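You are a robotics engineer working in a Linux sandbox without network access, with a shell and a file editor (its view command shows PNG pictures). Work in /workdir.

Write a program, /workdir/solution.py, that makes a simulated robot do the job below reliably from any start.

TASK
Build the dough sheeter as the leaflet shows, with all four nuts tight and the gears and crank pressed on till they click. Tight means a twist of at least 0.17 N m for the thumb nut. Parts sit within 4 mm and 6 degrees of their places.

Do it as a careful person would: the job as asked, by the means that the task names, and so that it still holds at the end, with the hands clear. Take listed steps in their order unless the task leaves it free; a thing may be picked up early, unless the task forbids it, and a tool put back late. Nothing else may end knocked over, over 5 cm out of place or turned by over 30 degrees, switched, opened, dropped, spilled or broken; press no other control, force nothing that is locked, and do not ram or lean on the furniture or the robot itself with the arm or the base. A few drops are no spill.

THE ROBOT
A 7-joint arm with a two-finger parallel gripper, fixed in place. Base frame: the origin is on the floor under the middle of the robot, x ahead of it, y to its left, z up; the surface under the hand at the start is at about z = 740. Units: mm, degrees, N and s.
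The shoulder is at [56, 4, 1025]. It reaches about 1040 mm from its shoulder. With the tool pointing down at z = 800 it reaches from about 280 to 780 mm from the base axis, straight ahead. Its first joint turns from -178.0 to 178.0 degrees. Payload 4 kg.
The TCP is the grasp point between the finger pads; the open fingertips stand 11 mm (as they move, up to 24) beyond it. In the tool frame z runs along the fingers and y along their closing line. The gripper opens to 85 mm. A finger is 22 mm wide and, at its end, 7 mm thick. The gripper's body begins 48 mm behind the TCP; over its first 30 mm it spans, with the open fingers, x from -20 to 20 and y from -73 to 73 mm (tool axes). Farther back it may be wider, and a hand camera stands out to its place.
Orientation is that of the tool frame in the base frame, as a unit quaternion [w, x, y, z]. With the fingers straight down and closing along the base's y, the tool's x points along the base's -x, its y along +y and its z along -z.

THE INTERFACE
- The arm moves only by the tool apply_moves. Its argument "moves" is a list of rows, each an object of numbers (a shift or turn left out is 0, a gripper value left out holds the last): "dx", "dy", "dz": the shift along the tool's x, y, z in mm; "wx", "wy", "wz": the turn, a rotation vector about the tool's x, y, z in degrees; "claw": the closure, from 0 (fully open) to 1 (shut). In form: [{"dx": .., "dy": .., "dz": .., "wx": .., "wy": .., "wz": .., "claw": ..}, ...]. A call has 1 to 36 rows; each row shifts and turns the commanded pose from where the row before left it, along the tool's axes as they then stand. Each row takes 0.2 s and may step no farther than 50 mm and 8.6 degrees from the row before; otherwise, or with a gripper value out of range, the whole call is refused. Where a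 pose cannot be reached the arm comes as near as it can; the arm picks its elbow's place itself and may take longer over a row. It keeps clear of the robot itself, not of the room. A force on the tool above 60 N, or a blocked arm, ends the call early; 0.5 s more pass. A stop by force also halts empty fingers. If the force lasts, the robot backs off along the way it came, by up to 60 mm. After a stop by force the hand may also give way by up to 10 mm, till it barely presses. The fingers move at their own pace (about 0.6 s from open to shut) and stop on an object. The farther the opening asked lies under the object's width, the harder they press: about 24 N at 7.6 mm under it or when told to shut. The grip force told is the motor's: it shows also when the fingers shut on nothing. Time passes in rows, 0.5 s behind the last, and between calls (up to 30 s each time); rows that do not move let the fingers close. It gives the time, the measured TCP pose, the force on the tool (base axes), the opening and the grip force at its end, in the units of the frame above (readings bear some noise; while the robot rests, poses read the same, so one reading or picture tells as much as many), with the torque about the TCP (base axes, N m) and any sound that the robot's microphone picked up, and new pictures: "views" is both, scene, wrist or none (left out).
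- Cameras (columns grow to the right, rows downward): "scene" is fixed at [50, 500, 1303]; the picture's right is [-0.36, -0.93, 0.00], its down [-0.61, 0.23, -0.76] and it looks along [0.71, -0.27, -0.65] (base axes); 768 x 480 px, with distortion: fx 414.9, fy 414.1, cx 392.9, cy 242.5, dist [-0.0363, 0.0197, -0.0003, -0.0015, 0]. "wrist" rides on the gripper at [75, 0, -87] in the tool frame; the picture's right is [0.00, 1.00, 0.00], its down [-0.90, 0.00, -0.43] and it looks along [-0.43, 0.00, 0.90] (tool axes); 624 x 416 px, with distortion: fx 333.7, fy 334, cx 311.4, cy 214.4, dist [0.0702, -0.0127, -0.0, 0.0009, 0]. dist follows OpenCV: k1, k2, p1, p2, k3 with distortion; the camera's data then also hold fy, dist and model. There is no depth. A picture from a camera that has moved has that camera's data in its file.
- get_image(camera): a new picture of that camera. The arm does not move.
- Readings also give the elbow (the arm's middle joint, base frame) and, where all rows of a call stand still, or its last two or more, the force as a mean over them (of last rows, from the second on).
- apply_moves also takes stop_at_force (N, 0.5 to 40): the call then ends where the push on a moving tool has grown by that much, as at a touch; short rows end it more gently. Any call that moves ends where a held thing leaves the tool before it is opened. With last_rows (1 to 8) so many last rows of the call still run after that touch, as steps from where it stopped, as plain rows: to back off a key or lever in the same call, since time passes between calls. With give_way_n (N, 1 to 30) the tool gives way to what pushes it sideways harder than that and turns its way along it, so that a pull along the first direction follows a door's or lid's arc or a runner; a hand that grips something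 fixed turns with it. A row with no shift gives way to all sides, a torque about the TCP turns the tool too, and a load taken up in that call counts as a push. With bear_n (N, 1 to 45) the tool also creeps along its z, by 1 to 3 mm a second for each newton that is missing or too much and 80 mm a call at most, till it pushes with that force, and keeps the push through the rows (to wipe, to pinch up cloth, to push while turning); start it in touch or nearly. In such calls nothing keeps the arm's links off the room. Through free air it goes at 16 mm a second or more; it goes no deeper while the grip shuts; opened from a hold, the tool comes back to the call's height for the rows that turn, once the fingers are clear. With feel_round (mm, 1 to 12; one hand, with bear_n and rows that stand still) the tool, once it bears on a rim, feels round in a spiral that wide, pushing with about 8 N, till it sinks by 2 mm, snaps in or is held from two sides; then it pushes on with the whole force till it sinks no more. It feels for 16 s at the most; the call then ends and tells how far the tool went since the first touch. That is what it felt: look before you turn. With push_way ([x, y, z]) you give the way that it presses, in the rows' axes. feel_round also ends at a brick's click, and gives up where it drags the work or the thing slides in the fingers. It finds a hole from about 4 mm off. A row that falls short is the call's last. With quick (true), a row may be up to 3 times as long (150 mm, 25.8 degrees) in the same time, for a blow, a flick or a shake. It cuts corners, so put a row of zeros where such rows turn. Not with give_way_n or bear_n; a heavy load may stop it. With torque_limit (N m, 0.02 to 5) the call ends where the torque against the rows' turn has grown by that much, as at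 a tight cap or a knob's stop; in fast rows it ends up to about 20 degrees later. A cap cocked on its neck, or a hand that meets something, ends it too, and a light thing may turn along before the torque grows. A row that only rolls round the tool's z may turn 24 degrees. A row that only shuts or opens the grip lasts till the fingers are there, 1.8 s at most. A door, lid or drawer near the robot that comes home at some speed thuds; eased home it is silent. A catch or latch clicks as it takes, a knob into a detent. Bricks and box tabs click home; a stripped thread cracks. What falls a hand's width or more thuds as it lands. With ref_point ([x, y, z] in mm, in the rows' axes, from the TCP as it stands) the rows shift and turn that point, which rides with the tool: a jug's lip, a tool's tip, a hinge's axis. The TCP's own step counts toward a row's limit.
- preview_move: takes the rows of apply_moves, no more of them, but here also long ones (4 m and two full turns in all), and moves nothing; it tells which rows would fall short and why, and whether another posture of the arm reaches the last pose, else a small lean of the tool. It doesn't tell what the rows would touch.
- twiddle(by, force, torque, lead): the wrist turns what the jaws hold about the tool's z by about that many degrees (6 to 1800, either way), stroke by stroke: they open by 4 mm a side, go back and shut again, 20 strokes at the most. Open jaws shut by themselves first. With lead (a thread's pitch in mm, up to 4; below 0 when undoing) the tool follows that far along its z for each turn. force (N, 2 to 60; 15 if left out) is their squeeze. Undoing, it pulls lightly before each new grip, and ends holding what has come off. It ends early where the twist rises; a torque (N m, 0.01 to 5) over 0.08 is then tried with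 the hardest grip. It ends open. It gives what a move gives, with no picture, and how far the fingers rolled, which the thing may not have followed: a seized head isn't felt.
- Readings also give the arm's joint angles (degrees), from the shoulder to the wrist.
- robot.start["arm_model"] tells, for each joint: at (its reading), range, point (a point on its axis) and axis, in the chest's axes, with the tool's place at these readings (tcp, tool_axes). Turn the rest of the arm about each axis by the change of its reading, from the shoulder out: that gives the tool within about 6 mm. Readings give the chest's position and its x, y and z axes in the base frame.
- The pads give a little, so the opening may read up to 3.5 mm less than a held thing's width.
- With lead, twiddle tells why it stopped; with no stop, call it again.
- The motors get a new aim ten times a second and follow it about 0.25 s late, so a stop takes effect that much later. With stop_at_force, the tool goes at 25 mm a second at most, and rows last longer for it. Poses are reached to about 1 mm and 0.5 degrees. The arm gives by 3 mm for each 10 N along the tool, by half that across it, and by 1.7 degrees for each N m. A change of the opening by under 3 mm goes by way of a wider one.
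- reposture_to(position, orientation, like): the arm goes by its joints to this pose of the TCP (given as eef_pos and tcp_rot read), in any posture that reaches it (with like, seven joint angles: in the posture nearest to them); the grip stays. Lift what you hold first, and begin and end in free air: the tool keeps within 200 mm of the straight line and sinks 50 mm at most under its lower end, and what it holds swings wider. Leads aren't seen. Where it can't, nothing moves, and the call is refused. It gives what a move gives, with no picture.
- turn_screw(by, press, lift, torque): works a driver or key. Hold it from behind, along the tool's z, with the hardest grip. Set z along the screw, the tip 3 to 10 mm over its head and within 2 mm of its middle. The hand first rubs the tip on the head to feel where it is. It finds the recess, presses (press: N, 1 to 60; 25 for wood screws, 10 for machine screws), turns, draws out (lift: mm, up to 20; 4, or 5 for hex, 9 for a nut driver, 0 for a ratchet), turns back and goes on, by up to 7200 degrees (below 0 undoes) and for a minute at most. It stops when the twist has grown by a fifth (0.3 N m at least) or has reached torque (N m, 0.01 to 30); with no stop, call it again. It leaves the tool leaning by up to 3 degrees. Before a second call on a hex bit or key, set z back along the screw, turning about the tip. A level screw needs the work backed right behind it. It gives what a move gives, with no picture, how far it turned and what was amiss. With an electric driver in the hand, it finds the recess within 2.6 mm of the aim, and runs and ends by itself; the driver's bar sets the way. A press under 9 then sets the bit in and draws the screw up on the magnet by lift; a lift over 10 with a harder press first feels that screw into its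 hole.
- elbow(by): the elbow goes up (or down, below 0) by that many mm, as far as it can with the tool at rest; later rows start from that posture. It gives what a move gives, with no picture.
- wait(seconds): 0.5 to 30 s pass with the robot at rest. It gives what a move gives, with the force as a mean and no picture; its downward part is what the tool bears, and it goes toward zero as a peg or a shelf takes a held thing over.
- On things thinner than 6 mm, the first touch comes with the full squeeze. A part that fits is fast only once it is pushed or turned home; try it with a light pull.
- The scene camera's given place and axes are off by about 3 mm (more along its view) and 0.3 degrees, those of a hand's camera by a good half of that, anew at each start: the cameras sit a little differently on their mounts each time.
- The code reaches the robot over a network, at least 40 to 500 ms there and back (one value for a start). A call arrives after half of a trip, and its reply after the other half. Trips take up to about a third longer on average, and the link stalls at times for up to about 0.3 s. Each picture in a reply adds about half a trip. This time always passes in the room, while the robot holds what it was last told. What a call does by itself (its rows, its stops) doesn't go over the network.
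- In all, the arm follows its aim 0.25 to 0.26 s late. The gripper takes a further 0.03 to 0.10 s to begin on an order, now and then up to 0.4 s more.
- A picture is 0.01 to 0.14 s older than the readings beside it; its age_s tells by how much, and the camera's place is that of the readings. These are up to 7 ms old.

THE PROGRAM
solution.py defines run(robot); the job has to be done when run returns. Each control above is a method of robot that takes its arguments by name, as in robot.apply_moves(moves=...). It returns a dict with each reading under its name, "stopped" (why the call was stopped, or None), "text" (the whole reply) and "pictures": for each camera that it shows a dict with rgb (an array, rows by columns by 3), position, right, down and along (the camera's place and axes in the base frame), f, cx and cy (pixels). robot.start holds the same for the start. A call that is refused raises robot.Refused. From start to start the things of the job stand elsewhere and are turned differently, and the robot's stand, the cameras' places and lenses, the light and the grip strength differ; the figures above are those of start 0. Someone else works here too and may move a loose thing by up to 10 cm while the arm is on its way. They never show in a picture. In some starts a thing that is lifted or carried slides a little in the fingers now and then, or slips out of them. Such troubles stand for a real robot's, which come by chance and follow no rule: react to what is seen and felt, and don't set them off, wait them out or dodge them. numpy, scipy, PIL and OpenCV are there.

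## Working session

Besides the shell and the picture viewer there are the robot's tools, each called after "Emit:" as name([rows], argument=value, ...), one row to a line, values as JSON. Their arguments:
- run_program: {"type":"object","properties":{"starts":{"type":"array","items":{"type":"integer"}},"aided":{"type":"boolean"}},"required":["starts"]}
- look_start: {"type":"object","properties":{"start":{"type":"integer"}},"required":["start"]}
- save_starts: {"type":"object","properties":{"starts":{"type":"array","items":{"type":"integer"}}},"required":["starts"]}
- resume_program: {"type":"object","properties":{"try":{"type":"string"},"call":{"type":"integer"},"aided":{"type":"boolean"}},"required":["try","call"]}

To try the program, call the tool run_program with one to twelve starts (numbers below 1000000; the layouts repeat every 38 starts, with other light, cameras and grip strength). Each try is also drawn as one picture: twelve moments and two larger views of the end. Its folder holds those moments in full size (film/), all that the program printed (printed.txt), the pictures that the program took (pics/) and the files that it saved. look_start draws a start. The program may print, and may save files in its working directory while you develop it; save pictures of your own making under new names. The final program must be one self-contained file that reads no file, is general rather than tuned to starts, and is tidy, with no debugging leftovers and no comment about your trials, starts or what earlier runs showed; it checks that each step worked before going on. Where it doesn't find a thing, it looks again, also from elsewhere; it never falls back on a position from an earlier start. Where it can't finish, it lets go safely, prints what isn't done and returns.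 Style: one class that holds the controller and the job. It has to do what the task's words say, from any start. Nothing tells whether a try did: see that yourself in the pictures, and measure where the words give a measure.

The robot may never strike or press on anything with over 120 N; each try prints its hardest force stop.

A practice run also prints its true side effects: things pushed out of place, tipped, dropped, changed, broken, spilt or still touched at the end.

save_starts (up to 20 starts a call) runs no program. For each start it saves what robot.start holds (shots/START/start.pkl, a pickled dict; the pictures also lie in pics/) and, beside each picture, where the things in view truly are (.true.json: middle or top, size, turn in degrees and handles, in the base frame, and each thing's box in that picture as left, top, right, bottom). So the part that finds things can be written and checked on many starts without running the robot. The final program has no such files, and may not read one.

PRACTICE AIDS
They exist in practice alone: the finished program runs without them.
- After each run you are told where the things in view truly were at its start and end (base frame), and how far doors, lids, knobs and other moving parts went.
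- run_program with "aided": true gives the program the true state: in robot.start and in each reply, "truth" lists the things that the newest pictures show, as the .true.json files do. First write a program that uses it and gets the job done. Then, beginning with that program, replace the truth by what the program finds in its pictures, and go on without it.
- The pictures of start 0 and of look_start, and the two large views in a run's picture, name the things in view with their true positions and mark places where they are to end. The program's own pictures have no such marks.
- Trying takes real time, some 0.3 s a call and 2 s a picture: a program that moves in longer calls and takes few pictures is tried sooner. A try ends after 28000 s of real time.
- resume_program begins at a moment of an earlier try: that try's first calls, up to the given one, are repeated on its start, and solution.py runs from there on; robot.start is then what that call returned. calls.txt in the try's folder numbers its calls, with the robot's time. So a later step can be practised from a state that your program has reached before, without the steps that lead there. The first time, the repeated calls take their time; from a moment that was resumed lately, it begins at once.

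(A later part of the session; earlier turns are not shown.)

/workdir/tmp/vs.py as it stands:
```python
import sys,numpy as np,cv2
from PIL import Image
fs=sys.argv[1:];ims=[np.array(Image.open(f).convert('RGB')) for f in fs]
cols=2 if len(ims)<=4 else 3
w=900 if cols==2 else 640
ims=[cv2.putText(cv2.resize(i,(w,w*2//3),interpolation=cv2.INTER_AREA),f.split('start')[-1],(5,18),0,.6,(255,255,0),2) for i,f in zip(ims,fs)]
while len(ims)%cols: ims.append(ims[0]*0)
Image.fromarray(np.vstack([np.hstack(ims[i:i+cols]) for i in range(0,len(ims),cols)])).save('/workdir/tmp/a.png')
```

```bash
cd /workdir; cat src/f_job.py
```

```text
    # Choosing a grip

    def way(self, step):
        return self.base.pose[:3, :3] @ step.way

    def effort(self, T, lean):
        """Cost of holding the tool in a pose; infinite if it leans farther than allowed."""
        angle = np.degrees(np.arccos(np.clip(-T[2, 2], -1, 1)))
        return np.inf if angle > lean + 0.5 else angle / 10 + self.strain(T)

    def takings(self, name, place):
        """For each grip that the arm reaches on a part at a place, the ways to take it as (cost, a pose that looks the same)."""
        alike = place @ np.array(KINDS[name].same)
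        for grip in KINDS[name].grips:
            ways = [(self.effort(T @ grip.pose, 53), T) for T in alike[(alike @ grip.pose)[:, 2, 2] < -0.6]]
            ways = [way for way in ways if way[0] < np.inf]
            if ways:
                yield grip, ways

    def mountings(self, step):
        """The grips, and the turns of the part, with which the arm reaches a step's seat; the easiest first."""
        options, back = [], pose(-self.way(step) * (step.travel + step.gap))
        for spin, grip in product(step.spins, KINDS[step.name].grips):
            T = self.base.pose @ step.seat @ spin @ grip.pose
            if T[2, 2] < -0.6 and not grip.rough and self.effort(T, step.lean) < np.inf:
                options.append(Item(cost=grip.cost + 1.5 * self.effort(T, step.lean) + self.strain(back @ T), grip=grip, spin=spin))
        return sorted((option for option in options if option.cost < np.inf), key=lambda option: option.cost)

    def can_take(self, part, place, grip):
        """The opening with which the hand can come down to a grip on a part at a place; None if it cannot."""
        T, own, others = place @ grip.pose, [(KINDS[part.name].shape, place)], self.pieces(part)
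        for room in (16, 9) if self.clear([T], grip.width, 2, others) else ():
            path = [T, T @ at(z=-20), T @ at(z=-45)]
            if self.clear(path, grip.width + room, 3, others) and self.clear(path, grip.width + room, 1, own):
                return min(grip.width + room, 85) if self.open_above(self.hover(T), 85, others + own) else None
        return None

    def can_mount(self, step, spin, grip, things):
        """How far short of the seat the hand has to let go with a grip; None if the things keep it from mounting the part so."""
        T, way = self.base.pose @ step.seat @ spin @ grip.pose, self.way(step)
        for short in range(0, step.short + 1, 2):
            last = pose(-way * short) @ T
            if self.clear([last, pose(-way * 12) @ last, last @ at(z=-35)], grip.width + 7, 1.5, things):
                load, first = [(KINDS[step.name].shape, inv(grip.pose))], pose(-way * (step.travel + step.gap)) @ T
                return short if self.open_above(first, grip.width, things, load) and self.clear([self.hover(last)], 85, 3, things) else None
        return None

    def plan(self, part, step):
        """The easiest grip with which a part can be both taken and mounted."""
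        ways = {id(grip): found for grip, found in self.takings(part.name, part.pose)}
        options = [(mounting.cost + cost, mounting, T) for mounting in self.mountings(step) for cost, T in ways.get(id(mounting.grip), ())]
        shorts, openings = {}, {}
        for _, mounting, T in sorted(options, key=lambda option: option[0]):
            grip, key = mounting.grip, (id(mounting.grip), id(T))
            if id(mounting) not in shorts:
                shorts[id(mounting)] = self.can_mount(step, mounting.spin, grip, self.pieces(part))
            if shorts[id(mounting)] is not None:
                if key not in openings:
                    openings[key] = self.can_take(part, T, grip)
                if openings[key]:
                    return Item(**vars(grip), opening=openings[key], same=inv(part.pose) @ T, spin=mounting.spin, short=shorts[id(mounting)])
        return None

    def free_spots(self, part):
        """Open places on the table within easy reach and away from the sheeter, the best first."""
        room = 4 * cv2.distanceTransform(vacant(self.table, self.pieces(part)), cv2.DIST_L2, 5) - KINDS[part.name].shape.radius
        radius = np.linalg.norm(FLOOR[..., :2] - self.shoulder[:2], axis=2)
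        yard = np.linalg.norm(FLOOR - put(self.base.pose, (40, 0, 0)), axis=2)
        merit = (np.minimum(room, 70) - np.maximum(abs(radius - 480), 80) / 2 + np.minimum(yard, 300) / 4
                 - np.linalg.norm(FLOOR - part.pose[:3, 3], axis=2) / 25)
        merit[room < 10] = -np.inf
        for _ in range(4):
            if merit.max() > -np.inf:
                spot = FLOOR.reshape(-1, 3)[merit.argmax()]
                merit[np.linalg.norm(FLOOR - spot, axis=2) < 80] = -np.inf
                yield spot

    def can_right(self, name, place):
        """Whether a part that lies at a place can be set upright with one grip."""
        goals = KINDS[name].rests[:1] + KINDS[name].props
        return any((goal @ grip.pose)[2, 2] < -0.6 for grip, _ in self.takings(name, place) for goal in goals)

    def plan_place(self, part, grip, rest, spots):
        """A place at one of the spots where the hand can set a part down in a given way, fit for what comes next."""
        final = any(rest is goal for goal in KINDS[part.name].rests[:1] + KINDS[part.name].props)
        for spot in spots:
            places = [(self.strain(T @ grip.pose), T) for T in (at(*spot, yaw) @ rest for yaw in range(0, 360, 20))]
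            for strain, place in sorted(places, key=lambda option: option[0]):
                if strain < np.inf and self.can_take(part, place, grip) and (final or self.can_right(part.name, place)):
                    return place
        return None

    def plan_shift(self, part):
        """A grip and a place to set a part down so that it stands upright within easy reach, or comes nearer to that."""
        kind, spots, takings = KINDS[part.name], list(self.free_spots(part)), list(self.takings(part.name, part.pose))
        for rest in kind.rests[:1] + kind.props + kind.rests[1:]:
            fitting = [(grip, ways) for grip, ways in takings if (rest @ grip.pose)[2, 2] < -0.6 and self.clear([at(z=TABLE) @ rest @ grip.pose], grip.width + 9, 1, [])]
            options = [(grip.cost + cost - 6 * (rest @ grip.pose)[2, 2], grip, T) for grip, ways in fitting for cost, T in ways]
            for _, grip, T in sorted(options, key=lambda option: option[0]):
                opening = self.can_take(part, T, grip)
                place = opening and self.plan_place(part, grip, rest, spots)
                if place is not None:
                    return Item(**vars(grip), opening=opening, same=inv(part.pose) @ T, place=place)
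        return None

    # Taking and setting down

    def take(self, part, choose):
        """Looks at a part from close above, grips it as `choose` plans, and lifts it."""
        for _ in range(3):
            grasp, before = choose(), part.pose
            if grasp is None:
                raise RuntimeError(f'there is no grip on the {part.name}')
            self.travel(self.hover(part.pose @ grasp.same @ grasp.pose))
            view = self.view()
            seen = self.find_again(part, [view])
            LOG.picture('take', view, [piece(part)], self.pieces(part)) #DEV
            if not seen:
                self.forget(part)
                raise RuntimeError(f'the {part.name} is not where it was')
            if apart(before, part.pose)[0] < 3:
                break
        part.pose = grasp.origin = part.pose @ grasp.same
        self.close_on(part, grasp)
        self.glide(self.reachable(at(z=45) @ self.aim), 20)

    def close_on(self, part, grasp):
        """Comes down from just above a part and grips it."""
        goal = part.pose @ grasp.pose
        LOG('grasp', part.name, self.polar(goal), 'opening', grasp.opening, grasp.pose[:3, 3]) #DEV
        above = np.clip(fingertip(grasp.width) - put(inv(grasp.pose), KINDS[part.name].shape.skin)[:, 2].min() + 8, 20, 45)
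        self.glide(goal @ at(z=-above), 25, width=grasp.opening)
        self.settle(goal @ at(z=-above), 1.5)
        blocked = self.glide(goal, 5, stop_at_force=10) and apart(goal, self.tool())[0] > 2.5
        if not blocked:
            self.set_width(0)
        if blocked or not -4.5 < self.width() - grasp.width < 3 or self.width() < 1:
            self.set_width(grasp.opening)
            self.back_off()
            raise RuntimeError(f'the fingers missed the {part.name}')
        grasp.grip = inv(self.tool()) @ part.pose
        grasp.grip[1, 3] = inv(grasp.pose)[1, 3]
        self.held, self.grasp = part, grasp

    def let_go(self, room):
        self.relax()
        part, self.held = self.held, None
        part.pose = self.tool() @ self.grasp.grip
        self.set_width(min(self.grasp.width + room, 85))

    def set_down(self, place):
        part, goal = self.held, place @ inv(self.grasp.grip)
        self.travel(self.reachable(at(z=40) @ goal))
        self.glide(at(z=12) @ goal, 15)
        self.glide(at(z=-6) @ goal, 1.5, stop_at_force=4)
        self.let_go(9)
        part.pose = place
        self.back_off()

    def put_away(self):
        """Sets the part in the hand down on the table."""
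        part, grip = self.held, Item(pose=inv(self.grasp.grip), width=self.grasp.width)
        part.pose, spots = self.tool() @ self.grasp.grip, list(self.free_spots(part))
        for rest in KINDS[part.name].rests:
            place = self.plan_place(part, grip, rest, spots)
            if place is not None:
                return self.set_down(place)
        self.set_down(self.grasp.origin)

    def shift(self, part):
        """Sets a part down in a better place, or else the nearest neighbour that may keep the fingers from it."""
        for thing in sorted(self.loose(), key=lambda t: apart(t.pose, part.pose)[0])[:3]:
            if self.plan_shift(thing):
                self.take(thing, lambda: self.plan_shift(thing))
                return self.set_down(self.grasp.place)
        raise RuntimeError(f'there is no grip on the {part.name}')

    # Making room

    def mounting(self, step):
        """The easiest mounting that the things which cannot be moved allow."""
        fixed = self.pieces(*self.loose())
        return next((m for m in self.mountings(step) if self.can_mount(step, m.spin, m.grip, fixed) is not None), None)

    def make_room(self, part, step):
        """Does one thing towards a part's being mountable: moves what is in the way, the sheeter, or the part itself."""
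        mounting = self.mounting(step)
        if mounting is None:
            shift = self.plan_drag()
            swept = [(KINDS['base'].shape, pose(share * shift) @ self.base.pose) for share in (0.5, 1)]
            blocking = [t for t in self.loose() if clearance(swept, [piece(t)], 15) < 15]
            return self.shift(blocking[0]) if blocking else self.drag(shift)
        blocking = [t for t in self.loose() if t is not part and self.can_mount(step, mounting.spin, mounting.grip, [piece(t)]) is None]
        self.shift(blocking[0] if blocking else part)

    def plan_drag(self):
        """The shortest shift of the sheeter on the table that gives the hand room for the steps that are left."""
        fixed, shape = self.pieces(*self.built(), *self.loose()), KINDS['base'].shape
        for distance, angle in product((10, 30, 55, 85, 120), (180, 135, 225, 90, 270)):
            way = put(at(yaw=yaw_of(self.base.pose) + angle), X)
            end = pose(way * (distance + 12)) @ self.base.pose
            cells = np.int32((put(end, shape.skin) - FLOOR[0, 0])[:, :2] / 4)
            if self.table[cells[:, 0], cells[:, 1]].all() and clearance([(shape, end)], fixed, 8) >= 8:
                self.move_base(pose(way * distance))
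                roomy = all(self.mounting(step) for step in self.steps if not step.part)
                self.move_base(pose(-way * distance))
                if roomy:
                    return way * (distance + 12)
        raise RuntimeError('there is no room round the sheeter')

    def drag(self, shift):
        """Slides the sheeter over the table by its upper roller."""
        LOG('drag', shift) #DEV
        options = [(grip.cost + cost + self.strain(pose(shift) @ T @ grip.pose), roller, grip, T) for roller in self.built()
                   if roller.name == 'steel roller' for grip, ways in self.takings(roller.name, roller.pose) for cost, T in ways]
        for cost, roller, grip, T in sorted(options, key=lambda option: option[0]):
            opening = cost < np.inf and self.can_take(roller, T, grip)
            if opening:
                break
        else:
            raise RuntimeError('there is no grip on the sheeter')
        self.travel(self.hover(T @ grip.pose))
        self.close_on(Item(name=roller.name, pose=T), Item(**vars(grip), opening=opening))
        self.held, start = None, self.tool()
        for _ in range(2):
            rest = shift - (self.tool() - start)[:3, 3] * (1, 1, 0)
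            if np.linalg.norm(rest) > 4:
                self.push(unit(rest), np.linalg.norm(rest), 4, 40)
        self.relax()
        self.move_base(pose((self.tool() - start)[:3, 3] * (1, 1, 0)))
        self.set_width(opening)
        self.back_off()
        self.regain_base()

    # Mounting

    def find_in_hand(self, view):
        """Measures how the part sits between the fingers; tells whether it has slid."""
        shape, tool, others = KINDS[self.held.name].shape, self.tool(), self.pieces()
        T, pivot = tool @ self.grasp.grip, tool @ at(z=12)
        motion, found, _ = fit([view], [(shape, T)], others, pivot, (1, 0.5, 0.15, 0.1, 0.15, 0.3), (5, 3, 2, 2))
        near = best = motion @ T
        LOG('in hand', (inv(pivot) @ motion @ pivot)[:3, 3], turn_of(inv(pivot) @ motion @ pivot), f'found {found:.2f}') #DEV
        pitched = [pivot @ pose(turn=pitch * Y) @ inv(pivot) @ T for pitch in range(-24, 25, 3)]
        for guess in (T, scan([view], shape, pitched, grid(12, 1.5)[:, (0, 2, 1)] @ tool[:3, :3].T, 3)[0]):
            motion, merit, _ = fit([view], [(shape, guess)], others, pivot, (3, 0.5, 3, 0.3, 3, 0.5), (10, 6, 4, 3, 2, 2))
            pixels = [project(view, put(inv(view.pose) @ U, shape.bulk)) for U in (near, motion @ guess)]
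            gone = np.linalg.norm(pixels[0] - pixels[1], axis=1)[inside(view, pixels[0])].mean()
            m = inv(pivot) @ motion @ guess @ inv(T) @ pivot; LOG('  wide', m[:3, 3], turn_of(m), f'found {merit:.2f} px {gone:.1f}') #DEV
            if merit > found + (0.12 if best is near else 0) and gone > 4:
                found, best = merit, motion @ guess
        LOG.picture('hand', view, [(shape, best)] + [piece(t) for t in self.built()], []) #DEV
        self.grasp.grip = inv(tool) @ best
        return best is not near

    def seat(self, step):
        return self.base.pose @ step.seat @ self.grasp.spin

    def locate_seat(self, step, view):
        """The part's seat in the room, as the part that receives it really sits."""
        if not self.find_base([view]):
            raise RuntimeError('the base is not where it was')
        seat = self.seat(step)
        host = min((t for t in self.built() if t.name == step.host), key=lambda t: apart(t.pose, seat)[0])
        mouth = seat[:3, 3] + self.way(step) * ((KINDS[step.name].shape.skin @ step.way).max() - step.travel)
        motion, found, seen = fit([view], [piece(host)], self.surroundings(host), pose(mouth),
                                  (0.7, 0.7, 0.4 if step.snaps else 0.02, 0.02, 0.02, 0.3), (3, 2, 2), 45)
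        LOG('host', host.name, (inv(seat) @ motion @ seat)[:3, 3], turn_of(motion), f'found {found:.2f} of {seen:.0f}') #DEV
        return motion @ seat

    def remaining(self, step, seat):
        """How far the part in the hand still is from its seat."""
        return (seat - self.tool() @ self.grasp.grip)[:3, 3] @ self.way(step)

    def line_up(self, step):
        """Brings the part in the hand just before its host, and gives its seat in the room."""
        back = -self.way(step)
        for _ in range(3):
            goal = pose(back * (step.travel + step.gap)) @ self.seat(step) @ inv(self.grasp.grip)
            if apart(goal, self.aim)[0] > 4:
                self.travel(goal)
            view = self.view()
            LOG.dump(self, 'hand') #DEV
            if not self.find_in_hand(view):
                break
            LOG('TROUBLE', 'slid') #DEV
            self.grasp.short = self.can_mount(step, self.grasp.spin, Item(pose=inv(self.grasp.grip), width=self.grasp.width - 4), self.pieces())
            if self.grasp.short is None or self.strain(self.seat(step) @ inv(self.grasp.grip)) == np.inf:
                raise RuntimeError(f'the {step.name} has slid too far in the fingers')
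        seat = self.locate_seat(step, view)
        goal = pose(back * (step.travel + 3)) @ seat @ inv(self.grasp.grip)
        self.glide(goal, 10, stop_at_force=10)
        self.settle(goal)
        return seat

    def insert(self, step, seat):
        """Slides the part in the hand to its seat by touch; tells whether it got as far as the hand can bring it."""
        way, clicks = self.way(step), self.clicks
        enough = max(self.grasp.short, step.thread) + 2
        if self.push(way, 10, 1.5, 7) and self.remaining(step, seat) > max(step.travel - 4.5, enough):
            self.send([self.aim] * 3, bear_n=8, feel_round=3, push_way=(way @ self.aim[:3, :3]).tolist())
            self.relax()
        LOG('entered', self.remaining(step, seat) - step.travel) #DEV
        if self.remaining(step, seat) > enough + 7:
            self.push(way, self.remaining(step, seat) - enough - 3, 5, 10)
        for force in (7, 10, 13):
            if not step.thread or self.remaining(step, seat) > enough:
                self.push(way, self.remaining(step, seat) + 1.5 + force / 2, 1.5, force)
            LOG('seated', self.remaining(step, seat), (inv(seat) @ self.tool() @ self.grasp.grip)[:3, 3]) #DEV
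            if self.clicks > clicks if step.snaps else self.remaining(step, seat) < enough:
                return True
            self.relax()
            if self.remaining(step, seat) > step.travel - 4.5:
                break
        return False

    def tighten(self, step, seat):
        """Runs a nut down its rod with the hand centred on it; tells whether the twist rose to well over tight."""
        centred = at(z=2) @ seat @ self.grasp.pose
        for _ in range(24):
            start = frame(centred[:3, 3], centred[:3, 2], self.aim[:3, 1])
            turn = self.reply['joint angles'][6] - 75
            self.send([start @ at(yaw=turn * share) for share in np.linspace(0, 1, int(abs(turn) / 22) + 2)])
            self.reply = self.robot.twiddle(by=150, force=15, torque=0.25, lead=1)
            self.aim = self.tool()
            LOG.move(self, 0, None, {}) #DEV
            if 'torque asked for' in self.reply['text']:
                return True
        return False

    def weigh_seat(self, step, part, views):
        """How well the pictures show a part on the way to its seat, and how far short of it."""
        kind, way, others = KINDS[part.name], self.way(step), self.pieces(part)
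        if step.snaps:
            part.pose = scan(views, kind.shape, [part.pose @ turn for turn in turns(X, 5)], np.zeros((1, 3)), 3)[0]
        best = -1, 0
        for short in np.arange(0, step.travel, 4):
            T = pose(-way * short) @ part.pose
            motion, found, seen = fit(views, [(kind.shape, T)], others, T, np.r_[0.5 + 1.5 * abs(way @ T[:3, :3]), 0.7, 0.7, 0.7], (4, 3, 2, 2))
            merit = found * likeness(views, kind, motion @ T, others)
            if merit > best[0] + 0.05:
                best = merit, (part.pose - motion @ T)[:3, 3] @ way
                LOG('check', part.name, f'{best[1]:.1f} found {found:.2f} {merit:.2f} of {seen:.0f}') #DEV
            if best[0] > 0.5:
                break
        return best

    def inspect(self, step, part):
        """How far short of its seat the pictures show a part that was let go; None if they do not show it."""
        views = [self.view()]
        self.find_base(views)
        merit, short = self.weigh_seat(step, part, views)
        if merit < 0.45 or short > 3:
            views.append(self.best_view(part, views[0]))
            self.find_base(views)
            merit, short = self.weigh_seat(step, part, views)
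        LOG.picture('check', views[-1], [piece(part)], self.pieces(part)) #DEV
        return short if merit > 0.3 else None

    def mount(self, step):
        """Puts the part in the hand in its place, and makes sure that it is there."""
        part, grasp, way = self.held, self.grasp, self.way(step)
        for attempt in range(4):
            seat = self.line_up(step)
            home = self.insert(step, seat)
            deep = self.remaining(step, seat) < step.travel - 9 and not step.snaps
            if home or deep and attempt or self.push(-way, step.travel + step.gap - self.remaining(step, seat), 4, 12):
                break
            LOG('TROUBLE', 'stuck') #DEV
        else:
            raise RuntimeError(f'the {step.name} does not go in')
        for _ in range(3):
            self.let_go(7)
            part.pose, part.seated = seat, True
            tight = not step.thread or self.tighten(step, seat)
            self.back_off()
            short = self.inspect(step, part)
            if short is None:
                break
            if short < 3 and tight:
                step.part = part
                return
            LOG('TROUBLE', f'short {short:.1f}') #DEV
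            seat, part.pose = self.seat(step), pose(-way * short) @ self.seat(step)
            self.travel(self.hover(part.pose @ grasp.pose))
            self.close_on(part, grasp)
            self.push(way, short + 5, 1.5, 14)
        if self.held:
            self.let_go(7)
            self.back_off()
        self.forget(part)
        raise RuntimeError(f'the {step.name} is not in its place')

    # The job

    def build(self, step):
        """Works at a step till it is done, putting right what goes wrong on the way."""
        troubles = []
        for _ in range(16):
            try:
                if self.held:
                    self.put_away()
                    self.regain_base()
                if step.name in self.missing() or troubles and self.missing():
                    self.search()
                parts = [t for t in self.loose() if t.name == step.name]
                if not parts:
                    raise RuntimeError(f'no {step.name} is in sight')
                part = min(parts, key=lambda t: apart(t.pose, self.base.pose @ step.seat)[0])
                if self.plan(part, step):
                    self.take(part, lambda: self.plan(part, step))
                    self.mount(step)
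                    return
                self.make_room(part, step)
            except (RuntimeError, ValueError, self.robot.Refused) as error:
                LOG('TROUBLE', error if type(error) is RuntimeError else traceback.format_exc()[-700:]) #DEV
                troubles.append(str(error))
                if troubles.count(str(error)) > 3:
                    raise RuntimeError(error) from error
        raise RuntimeError(f'the {step.name} cannot be brought to its place')

    def finish(self):
        """Sets down what is still held and takes the hand clear."""
        if self.held:
            try:
                self.put_away()
            except RuntimeError:
                self.push(-Z, self.aim[2, 3] - TABLE, 5, 5)
                if self.held:
                    self.let_go(12)
        self.glide(self.reachable(at(z=max(20, 1080 - self.aim[2, 3])) @ self.aim), 25)

    def run(self):
        try:
            if not LOG.resume(self): #DEV
                self.survey()
            for step in self.steps:
                LOG.save(self, step) #DEV
                if step.name in SKIP or step.part: continue #DEV
                self.build(step)
            LOG.final(self) #DEV
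        except (RuntimeError, self.robot.Refused) as trouble:
            print(f'Stopped, as {trouble}. Not mounted:', ', '.join(step.name for step in self.steps if not step.part))
        self.finish()


def run(robot):
    Sheeter(robot).run()
```

```bash
cd /workdir; for s in 11 26; do echo == $s; awk '/STEP 19/,0' runs/017_start$s/log.txt | cut -c1-230 | head -60; done
```

```text
== 11
[636 1845s 3472r] STEP 19 feed bridge
[637 1851s 3478r]    mv 14 w85  [ 394.9 -211.1  936.1] e [-1.3  0.   0.1] 0.3 F [0.0, 0.4, 0.0] M [-0.05, -0.03, -0.02] w 85.2 q [-2, 106, 1, 56, 39] 
[638 1851s 3480r] again feed bridge [0.98 0.33] -0.06 found 0.68 0.68 of 199
[638 1851s 3480r] grasp feed bridge [-32.01 397.71 125.7    0.     0.    39.15] opening 19.8 [60.  0. 56.]
[639 1853s 3481r]    mv 6 w20  [ 397.1 -210.4  863.5] e [-0.2  0.4  1. ] 0.3 F [0.2, 0.0, -0.4] M [0.02, -0.02, 0.03] w 19.6 q [-2, 111, 1, 43, 38] 
[640 1855s 3483r]    mv 5  stop=10 [ 397.5 -210.8  841.3] e [ 0.2 -0.   0.3] 0.3 F [0.1, -0.6, -0.2] M [-0.02, -0.03, -0.05] w 19.6 q [-2, 113, 1, 39, 38] 
[641 1856s 3484r]    mv 1 w0  [ 397.6 -210.7  841.4] e [0.3 0.1 0.4] 0.3 F [0.7, -0.4, 0.7] M [-0.01, 0.0, 0.01] w 4.1 q [-2, 113, 1, 39, 38] 
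[642 1857s 3486r]    mv 4   [ 397.3 -211.   886.5] e [ 0.  -0.2  0.5] 0.4 F [-0.2, 0.8, -2.3] M [0.15, 0.04, -0.01] w 4.1 q [-2, 109, 1, 47, 39] 
[643 1865s 3496r]    mv 30   [446.7 121.9 877.4] e [0.  0.1 3.4] 0.6 F [-1.0, -0.4, -1.3] M [0.01, 0.09, 0.03] w 4.1 q [-26, 108, 16, 47, 56] 
[644 1865s 3497r] in hand [-0.84  0.5  -0.02] [ 0.01 -0.13 -0.11] found 0.56
[644 1865s 3497r]   wide [-2.46  0.55  4.3 ] [ 0.04 -0.7  -0.2 ] found 0.65 px 5.2
[644 1865s 3497r]   wide [-2.68  0.37  4.82] [-0.18 -0.74 -0.31] found 0.65 px 5.5
[644 1865s 3498r] base [0.28 0.14] -0.42 found 0.43 of 301
[644 1865s 3498r] base [0.3  0.15] -0.41 found 0.44 of 300
[644 1865s 3498r] host base [ 0.05 -0.14  0.  ] [-0.   -0.   -0.03] found 0.57 of 30
[645 1868s 3501r]    mv 3  stop=10 [448.5 123.4 861.6] e [1.5 0.  0.6] 0.3 F [-0.8, 0.3, -2.5] M [0.0, 0.12, -0.02] w 4.1 q [-25, 109, 17, 45, 54] 
[646 1868s 3503r]    mv 1   [446.7 123.4 860.4] e [-0.3  0.  -0.6] 0.3 F [0.1, 0.6, -2.1] M [-0.01, 0.07, 0.02] w 4.1 q [-25, 109, 17, 45, 54] 
[647 1869s 3506r]    mv 1   [446.7 123.3 860.4] e [-0.3 -0.1 -0.6] 0.3 F [-0.7, 1.1, -0.9] M [-0.03, 0.06, 0.01] w 4.1 q [-25, 109, 17, 45, 54] 
[648 1870s 3509r]    mv 1   [446.7 123.2 860.8] e [-0.3 -0.2 -0.2] 0.4 F [0.3, 0.3, -2.0] M [0.0, 0.14, 0.0] w 4.1 q [-25, 109, 17, 45, 54] 
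[649 1872s 3517r]    mv 7  stop=7 [446.4 123.1 850.3] e [-0.6 -0.3 -0.7] 0.5 F [-0.2, 3.0, -0.3] M [0.16, -0.02, 0.0] w 4.1 q [-25, 110, 17, 43, 54] 
[649 1872s 3517r] entered -7.707399039194808
[650 1874s 3524r]    mv 6  stop=7 [446.6 123.7 849.8] e [-0.4  0.3  7.1] 0.4 F [0.5, -0.6, 0.9] M [0.05, -0.04, 0.02] w 4.1 q [-24, 110, 18, 43, 53] stopped in row 4: FORCE; 
[650 1874s 3524r] seated 2.8036378990198725 [ 0.36 -0.62  2.8 ]
[651 1875s 3532r]    mv 7  stop=10 [447.  123.5 849.9] e [ 0.4 -0.2  9.4] 0.0 F [0.3, 1.0, 0.7] M [-0.02, 0.01, 0.07] w 4.1 q [-24, 110, 18, 43, 54] stopped in row 6: FORCE; 
[651 1875s 3532r] seated 2.903673461778671 [-0.05 -0.44  2.9 ]
[652 1877s 3540r]    mv 8  stop=13 [446.7 123.8 849.7] e [-0.3  0.3 10.7] 0.2 F [-1.0, 1.3, 0.7] M [-0.02, 0.04, 0.02] w 4.1 q [-24, 110, 18, 43, 53] stopped in row 6: FORCE; 
[652 1877s 3540r] seated 2.8808444545412786 [ 0.1  -0.57  2.88]
[653 1879s 3549r]    mv 7  stop=12 [446.9 122.8 873.1] e [ 0.2 -1.  -0.7] 0.3 F [0.5, 0.3, -0.7] M [0.02, 0.09, 0.01] w 4.1 q [-26, 108, 16, 47, 55] 
[653 1879s 3549r] TROUBLE stuck
[654 1879s 3551r] in hand [-0.12 -0.33  0.04] [ 0.08 -0.07 -0.02] found 0.59
[654 1879s 3551r]   wide [-1.53 -0.17  3.82] [ 0.23 -0.09  0.01] found 0.68 px 4.7
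[654 1879s 3551r]   wide [-1.59 -0.16  3.98] [ 0.17 -0.1  -0.01] found 0.68 px 4.8
[654 1879s 3551r] base [ 0.27 -0.19] 0.22 found 0.40 of 282
[654 1879s 3552r] base [ 0.27 -0.19] 0.22 found 0.40 of 282
[654 1879s 3552r] host base [ 0.06 -0.16  0.  ] [-0.   -0.   -0.02] found 0.54 of 28
[655 1882s 3556r]    mv 3  stop=10 [446.8 122.7 860.4] e [-0.4 -0.3 -0.6] 0.5 F [0.0, -0.2, -1.6] M [0.02, 0.05, 0.04] w 4.1 q [-25, 109, 16, 44, 55] 
[656 1882s 3559r]    mv 1   [447.3 121.8 860.9] e [ 0.1 -1.2 -0.1] 0.3 F [-0.1, -0.7, -1.6] M [0.01, 0.1, 0.0] w 4.1 q [-25, 109, 17, 45, 54] 
[657 1883s 3560r]    mv 1   [447.3 123.4 861.2] e [0.1 0.4 0.2] 0.3 F [0.4, -0.3, -2.1] M [0.0, 0.12, 0.02] w 4.1 q [-25, 109, 17, 45, 55] 
[658 1885s 3564r]    mv 7  stop=7 [447.3 123.2 851.3] e [0.1 0.2 0.3] 0.2 F [-0.9, 0.3, -1.6] M [-0.09, 0.0, 0.01] w 4.1 q [-25, 110, 18, 43, 54] 
[658 1885s 3564r] entered -6.825056974354157
[659 1887s 3571r]    mv 7  stop=7 [447.2 123.8 849.5] e [-0.   0.8  7.6] 0.3 F [0.0, 0.0, 0.4] M [-0.05, -0.02, -0.02] w 4.1 q [-24, 110, 18, 43, 53] stopped in row 5: FORCE; 
[659 1887s 3571r] seated 2.4691957061422376 [ 0.06 -0.68  2.47]
[660 1889s 3576r]    mv 6  stop=10 [447.  124.  849.5] e [-0.2  0.2  9. ] 0.2 F [0.1, -0.5, 0.8] M [-0.09, 0.0, -0.01] w 4.1 q [-24, 110, 18, 43, 53] stopped in row 5: FORCE; 
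[660 1889s 3576r] seated 2.306363508382372 [ 0.43 -0.71  2.31]
[661 1891s 3583r]    mv 7  stop=13 [447.1 124.  849.5] e [ 0.1 -0.  10.3] 0.2 F [0.1, -0.9, 1.2] M [-0.06, 0.04, -0.04] w 4.1 q [-24, 110, 18, 43, 53] stopped in row 7: FORCE; 
[661 1891s 3583r] seated 2.4691644541513846 [ 0.17 -0.88  2.47]
[662 1893s 3589r]    mv 7  stop=12 [446.9 123.2 873.4] e [-0.2 -0.8 -0.6] 0.4 F [-1.7, -0.3, -2.1] M [0.0, 0.08, 0.01] w 4.1 q [-26, 108, 16, 47, 55] 
[662 1893s 3589r] TROUBLE stuck
[663 1893s 3591r] in hand [-0.03  0.47  0.01] [ 0.05  0.   -0.06] found 0.61
[663 1893s 3591r]   wide [-1.11  0.51  2.82] [ 0.32 -0.08  0.02] found 0.70 px 4.1
[663 1893s 3591r]   wide [-1.19  0.45  3.  ] [ 0.27 -0.09 -0.01] found 0.69 px 4.2
[663 1893s 3592r] base [ 0.74 -0.  ] 0.11 found 0.38 of 282
[663 1893s 3592r] base [ 0.76 -0.01] 0.11 found 0.38 of 281
[663 1893s 3592r] host base [ 0.2  -0.14  0.  ] [-0.   -0.   -0.01] found 0.48 of 27
[664 1895s 3595r]    mv 3  stop=10 [447.4 122.4 860. ] e [ 0.2 -0.6 -1.1] 0.2 F [0.1, 0.9, -1.8] M [-0.01, 0.07, -0.01] w 4.1 q [-25, 109, 17, 44, 55] 
[665 1896s 3597r]    mv 1   [447.5 122.3 862.1] e [ 0.3 -0.7  1. ] 0.2 F [0.0, -0.2, -1.4] M [0.06, 0.12, 0.0] w 4.1 q [-25, 109, 17, 45, 55] 
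[666 1897s 3598r]    mv 1   [446.8 123.1 861. ] e [-0.4  0.1 -0.1] 0.2 F [0.6, 0.2, -1.2] M [-0.03, 0.13, 0.01] w 4.1 q [-25, 109, 17, 44, 55] 
[667 1899s 3604r]    mv 7  stop=7 [447.2 123.8 851. ] e [-0.   0.8 -0.1] 0.3 F [0.1, 1.0, -0.8] M [-0.02, 0.02, 0.06] w 4.1 q [-24, 110, 18, 43, 53] 
[667 1899s 3604r] entered -7.013082546835121
[668 1900s 3612r]    mv 6  stop=7 [447.4 123.2 850.3] e [0.2 0.2 8.2] 0.1 F [0.0, 2.1, -0.4] M [0.1, 0.06, 0.15] w 4.1 q [-24, 110, 18, 43, 53] stopped in row 5: FORCE; 
== 26
[653 1923s 3483r] STEP 19 feed bridge
[654 1930s 3488r]    mv 21 w85  [ 444.6 -309.   936.1] e [ 0.3 -0.   0.1] 0.3 F [0.2, 0.4, 0.1] M [-0.01, 0.03, -0.03] w 85.1 q [-4, 86, 2, 64, 42] 
[655 1930s 3489r] again feed bridge [0.91 0.42] -0.30 found 0.64 0.64 of 235
[655 1930s 3489r] grasp feed bridge [-38.66 493.77 125.7    0.    -0.    43.88] opening 19.8 [-60.   0.  56.]
[656 1932s 3491r]    mv 6 w20  [ 445.5 -308.5  861.5] e [ 0.  0. -1.] 0.3 F [1.3, 0.7, -0.7] M [0.01, -0.02, 0.02] w 19.9 q [-4, 92, 3, 52, 42] 
[657 1934s 3492r]    mv 5  stop=10 [ 445.7 -308.5  840.6] e [ 0.2  0.  -0.4] 0.3 F [0.9, -0.6, 0.0] M [0.0, 0.01, -0.01] w 19.9 q [-4, 93, 3, 49, 42] 
[658 1935s 3493r]    mv 1 w0  [ 445.9 -308.5  840.7] e [ 0.4  0.  -0.3] 0.3 F [-0.2, -0.5, -0.3] M [-0.03, -0.03, 0.03] w 4.2 q [-4, 93, 3, 49, 42] 
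[659 1936s 3495r]    mv 4   [ 446.1 -309.3  886.3] e [ 0.6 -0.8  0.3] 0.4 F [0.1, 0.5, -2.1] M [0.1, 0.06, 0.02] w 4.2 q [-4, 90, 2, 56, 42] 
[660 1943s 3503r]    mv 29   [493.6  37.8 873.8] e [-0.6 -0.5  0.5] 0.4 F [-0.1, 0.3, -2.1] M [-0.01, 0.12, 0.02] w 4.2 q [-25, 102, 16, 50, 61] 
[661 1943s 3505r] in hand [0.57 0.14 0.04] [ 0.05 -0.07 -0.1 ] found 0.51
[661 1943s 3505r]   wide [-0.61  0.19  2.97] [ 0.21  0.53 -0.33] found 0.67 px 3.8
[661 1943s 3505r]   wide [-1.15  0.17  4.78] [ 0.04 -0.61 -0.39] found 0.68 px 5.0
[661 1943s 3505r] TROUBLE slid
[661 1943s 3505r] TROUBLE the feed bridge has slid too far in the fingers
[662 1952s 3516r]    mv 36   [ 508.3 -327.4  884.2] e [ 1.1  1.4 -1.3] 0.3 F [-0.2, 0.1, -1.9] M [0.12, -0.04, 0.01] w 4.2 q [1, 77, -1, 62, 6] 
[663 1954s 3518r]    mv 4   [ 507.1 -327.6  857.1] e [-0.1  1.2 -0.4] 0.3 F [0.9, 0.2, -1.7] M [0.09, -0.08, 0.02] w 4.2 q [1, 79, -1, 58, 6] 
[664 1957s 3521r]    mv 12  stop=4 [ 508.3 -328.7  841.1] e [1.1 0.1 1.6] 0.4 F [-0.4, -0.3, -1.9] M [0.06, -0.01, 0.02] w 4.2 q [1, 80, -1, 56, 6] stopped in row 12: FORCE; 
[665 1958s 3522r]    mv 1 w13  [ 507.3 -329.1  841.2] e [-1.  -0.4  0.1] 0.1 F [0.1, 0.3, -0.6] M [0.01, 0.03, 0.01] w 12.9 q [1, 80, -1, 56, 6] 
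[666 1961s 3524r]    mv 9   [ 507.8 -329.   935.8] e [-0.4 -0.5 -0.3] 0.1 F [-0.2, -1.4, -0.2] M [-0.01, -0.02, 0.02] w 12.9 q [1, 72, -1, 69, 6] 
[667 1962s 3525r]    mv 1 w85  [ 507.8 -328.9  935.5] e [-0.4 -0.4 -0.6] 0.1 F [0.5, 0.4, -0.7] M [0.0, -0.02, -0.01] w 85.2 q [1, 72, -1, 69, 6] 
[668 1969s 3529r]    mv 31 w85  [ 519.   128.7 1021.7] e [-0.6 -1.8  1.8] 0.2 F [0.0, 0.0, -0.8] M [0.02, 0.02, 0.02] w 85.2 q [-41, 79, 19, 78, 97] 
[670 1974s 3534r]    mv 21 w85  [ 627.    89.5 1019.3] e [ 0.4  0.4 -0.6] 0.2 F [0.1, -0.9, -0.5] M [0.01, 0.0, -0.02] w 85.2 q [-10, 56, 6, 86, -3] 
[672 1979s 3538r]    mv 20 w85  [ 537.9   18.  1019.1] e [ 0.7  0.9 -0.8] 0.2 F [0.2, -0.3, 0.3] M [0.01, 0.0, -0.01] w 85.2 q [18, 81, -8, 76, -106] 
[673 1979s 3541r] base [1.29 0.53] 0.02 found 0.57 of 3731
[674 1987s 3547r]    mv 21 w85  [ 508.2 -326.2  935.5] e [ 2.2  1.8 -0.5] 0.2 F [0.3, 0.5, -0.6] M [0.02, 0.0, 0.01] w 85.2 q [3, 72, -2, 70, 8] 
[675 1987s 3549r] again feed bridge [ 1.6  -0.27] -0.39 found 0.65 0.65 of 205
[675 1987s 3549r] grasp feed bridge [-36.24 555.53 125.7    0.     0.     5.85] opening 19.8 [-60.   0.  56.]
[676 1989s 3551r]    mv 6 w20  [ 507.6 -328.9  862.1] e [-0.4 -0.4 -0.4] 0.3 F [0.0, 0.3, 0.0] M [0.01, 0.02, 0.0] w 19.9 q [3, 78, -2, 59, 8] 
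[677 1991s 3552r]    mv 5  stop=10 [ 507.6 -329.9  840.3] e [-0.4 -1.4 -0.7] 0.3 F [-0.3, -0.5, 0.4] M [0.01, 0.03, -0.01] w 19.9 q [3, 79, -2, 57, 8] 
[678 1992s 3553r]    mv 1 w0  [ 507.7 -329.9  840.8] e [-0.3 -1.4 -0.2] 0.3 F [-0.4, 1.2, 1.6] M [-0.02, -0.01, -0.02] w 3.8 q [3, 79, -2, 57, 8] 
[679 1993s 3555r]    mv 4   [ 506.4 -330.   885.8] e [-1.6 -1.5 -0.2] 0.3 F [0.0, 0.1, -2.4] M [0.15, -0.01, 0.02] w 3.8 q [3, 76, -2, 63, 8] 
[680 2002s 3564r]    mv 34   [495.1  38.3 872.3] e [-0.1 -0.6 -1.1] 0.2 F [-0.7, -0.2, -1.3] M [0.02, 0.12, -0.03] w 3.8 q [-24, 102, 17, 50, 61] 
[681 2002s 3566r] in hand [ 0.51 -0.13  0.04] [ 0.05 -0.05 -0.22] found 0.50
[681 2002s 3566r]   wide [-0.61 -0.1   2.82] [ 0.03  0.83 -0.35] found 0.66 px 3.4
[681 2002s 3566r]   wide [-1.1  -0.1   4.44] [ 0.1  -0.53 -0.39] found 0.68 px 4.7
[681 2002s 3566r] TROUBLE slid
[681 2002s 3566r] TROUBLE the feed bridge has slid too far in the fingers
[682 2011s 3576r]    mv 36   [ 505.4 -329.8  883.5] e [-1.8 -1.  -1.7] 0.3 F [0.5, 0.1, -2.2] M [0.13, -0.06, 0.01] w 3.8 q [1, 78, -1, 61, 7] 
[683 2012s 3578r]    mv 4   [ 507.7 -328.9  858.5] e [ 0.5 -0.1  1.3] 0.6 F [0.4, -0.3, -1.3] M [0.08, -0.06, -0.01] w 3.8 q [1, 78, -1, 59, 7] 
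[684 2015s 3581r]    mv 12  stop=4 [ 508.5 -328.7  840.9] e [1.3 0.1 1.7] 0.4 F [0.1, 0.6, 0.2] M [0.0, 0.02, -0.01] w 3.8 q [1, 79, -1, 56, 7] 
[685 2016s 3582r]    mv 1 w13  [ 508.3 -329.1  840. ] e [ 1.1 -0.3  0.8] 0.4 F [0.9, -0.2, 0.2] M [-0.01, 0.03, 0.03] w 12.5 q [1, 79, -1, 56, 7] 
[686 2019s 3583r]    mv 9   [ 508.7 -327.7  936.2] e [1.8 0.6 2. ] 0.3 F [-0.1, -1.3, 0.4] M [-0.01, 0.03, 0.0] w 12.5 q [2, 72, -1, 70, 7] 
[687 2020s 3584r]    mv 1 w85  [ 508.7 -327.7  935.8] e [ 0.   0.  -0.4] 0.1 F [0.3, 0.4, 0.3] M [-0.01, 0.0, -0.01] w 85.3 q [2, 72, -1, 70, 7] 
[688 2027s 3590r]    mv 31 w85  [ 521.2  130.2 1018.6] e [ 0.4 -0.8 -1.3] 0.3 F [-0.5, 0.0, 0.3] M [-0.01, 0.02, 0.01] w 85.3 q [-39, 79, 18, 78, 98] 
[690 2032s 3595r]    mv 20 w85  [ 628.6   88.5 1018.2] e [ 0.7 -1.1 -1.7] 0.3 F [-0.3, -0.2, -0.8] M [-0.02, 0.01, 0.03] w 85.3 q [-9, 56, 6, 86, -4] 
[692 2037s 3601r]    mv 20 w85  [ 538.7   16.1 1019.5] e [ 0.2 -1.5 -0.4] 0.5 F [0.4, 0.0, 0.4] M [0.02, 0.01, -0.04] w 85.3 q [18, 81, -8, 76, -106] 
[693 2037s 3604r] base [ 0.15 -0.05] -0.01 found 0.57 of 3747
[694 2045s 3611r]    mv 21 w85  [ 505.6 -329.   935. ] e [-0.4 -1.  -1. ] 0.6 F [0.4, -0.5, -0.6] M [0.02, -0.02, -0.01] w 85.3 q [3, 72, -2, 70, 8] 
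[695 2045s 3613r] again feed bridge [ 1.82 -0.42] -0.29 found 0.66 0.66 of 230
[695 2045s 3613r] grasp feed bridge [-36.24 555.69 125.7    0.    -0.     5.95] opening 19.8 [-60.   0.  56.]
[696 2048s 3614r]    mv 6 w20  [ 507.2 -329.1  861.2] e [-0.9 -0.5 -1.3] 0.5 F [0.0, -0.5, -0.4] M [-0.03, 0.01, 0.0] w 19.1 q [3, 78, -2, 59, 8] 
[697 2048s 3615r]    mv 1   [ 507.  -329.4  863. ] e [-1.1 -0.8  0.5] 0.4 F [-0.2, -1.1, 0.5] M [-0.02, 0.03, 0.0] w 19.1 q [3, 79, -2, 59, 8] 
[698 2050s 3617r]    mv 5  stop=10 [ 507.8 -329.5  840.9] e [-0.3 -0.9 -0.1] 0.4 F [-0.8, 0.4, -0.1] M [0.02, -0.01, -0.01] w 19.1 q [3, 80, -2, 56, 8] 
[699 2051s 3618r]    mv 1 w0  [ 507.9 -329.5  841.3] e [-0.2 -0.9  0.3] 0.3 F [-0.6, 0.5, 0.0] M [0.03, 0.01, 0.01] w 4.2 q [3, 80, -2, 56, 8] 
[700 2053s 3620r]    mv 4   [ 506.3 -329.6  885.7] e [-1.8 -1.  -0.3] 0.4 F [0.0, 0.2, -1.6] M [0.07, -0.08, -0.01] w 4.2 q [3, 77, -2, 62, 8] 
[701 2061s 3629r]    mv 34   [495.4  38.  873. ] e [ 0.  -0.7 -0.9] 0.3 F [-0.4, 0.8, -2.0] M [0.0, 0.12, 0.02] w 4.2 q [-22, 103, 15, 49, 62] 
[702 2061s 3631r] in hand [ 0.53 -0.05  0.03] [ 0.04 -0.03 -0.08] found 0.52
[702 2061s 3631r]   wide [-0.61 -0.05  2.96] [ 0.08  0.69 -0.1 ] found 0.62 px 3.6
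[702 2061s 3631r]   wide [-1.02 -0.04  4.13] [ 0.41 -0.57 -0.09] found 0.65 px 5.1
[702 2061s 3632r] TROUBLE slid
```

```bash
cd /workdir; ls runs/017_start26/ | grep _19_; ls runs/017_start11/ | grep -E "_19_|_20_"; python3 tmp/vs.py $(ls runs/017_start26/v*_19_*.jpg | head -4)
```

```text
d661_19_hand.pkl
d681_19_hand.pkl
d702_19_hand.pkl
v655_19_take.jpg
v661_19_hand.jpg
v675_19_take.jpg
v681_19_hand.jpg
v695_19_take.jpg
v702_19_hand.jpg
v716_19_take.jpg
d644_19_hand.pkl
d654_19_hand.pkl
d663_19_hand.pkl
d672_19_hand.pkl
d701_19_hand.pkl
d703_19_hand.pkl
v638_19_take.jpg
v644_19_hand.jpg
v654_19_hand.jpg
v663_19_hand.jpg
v672_19_hand.jpg
v695_19_take.jpg
v701_19_hand.jpg
v703_19_hand.jpg
v712_19_check.jpg
v718_20_end.jpg
```

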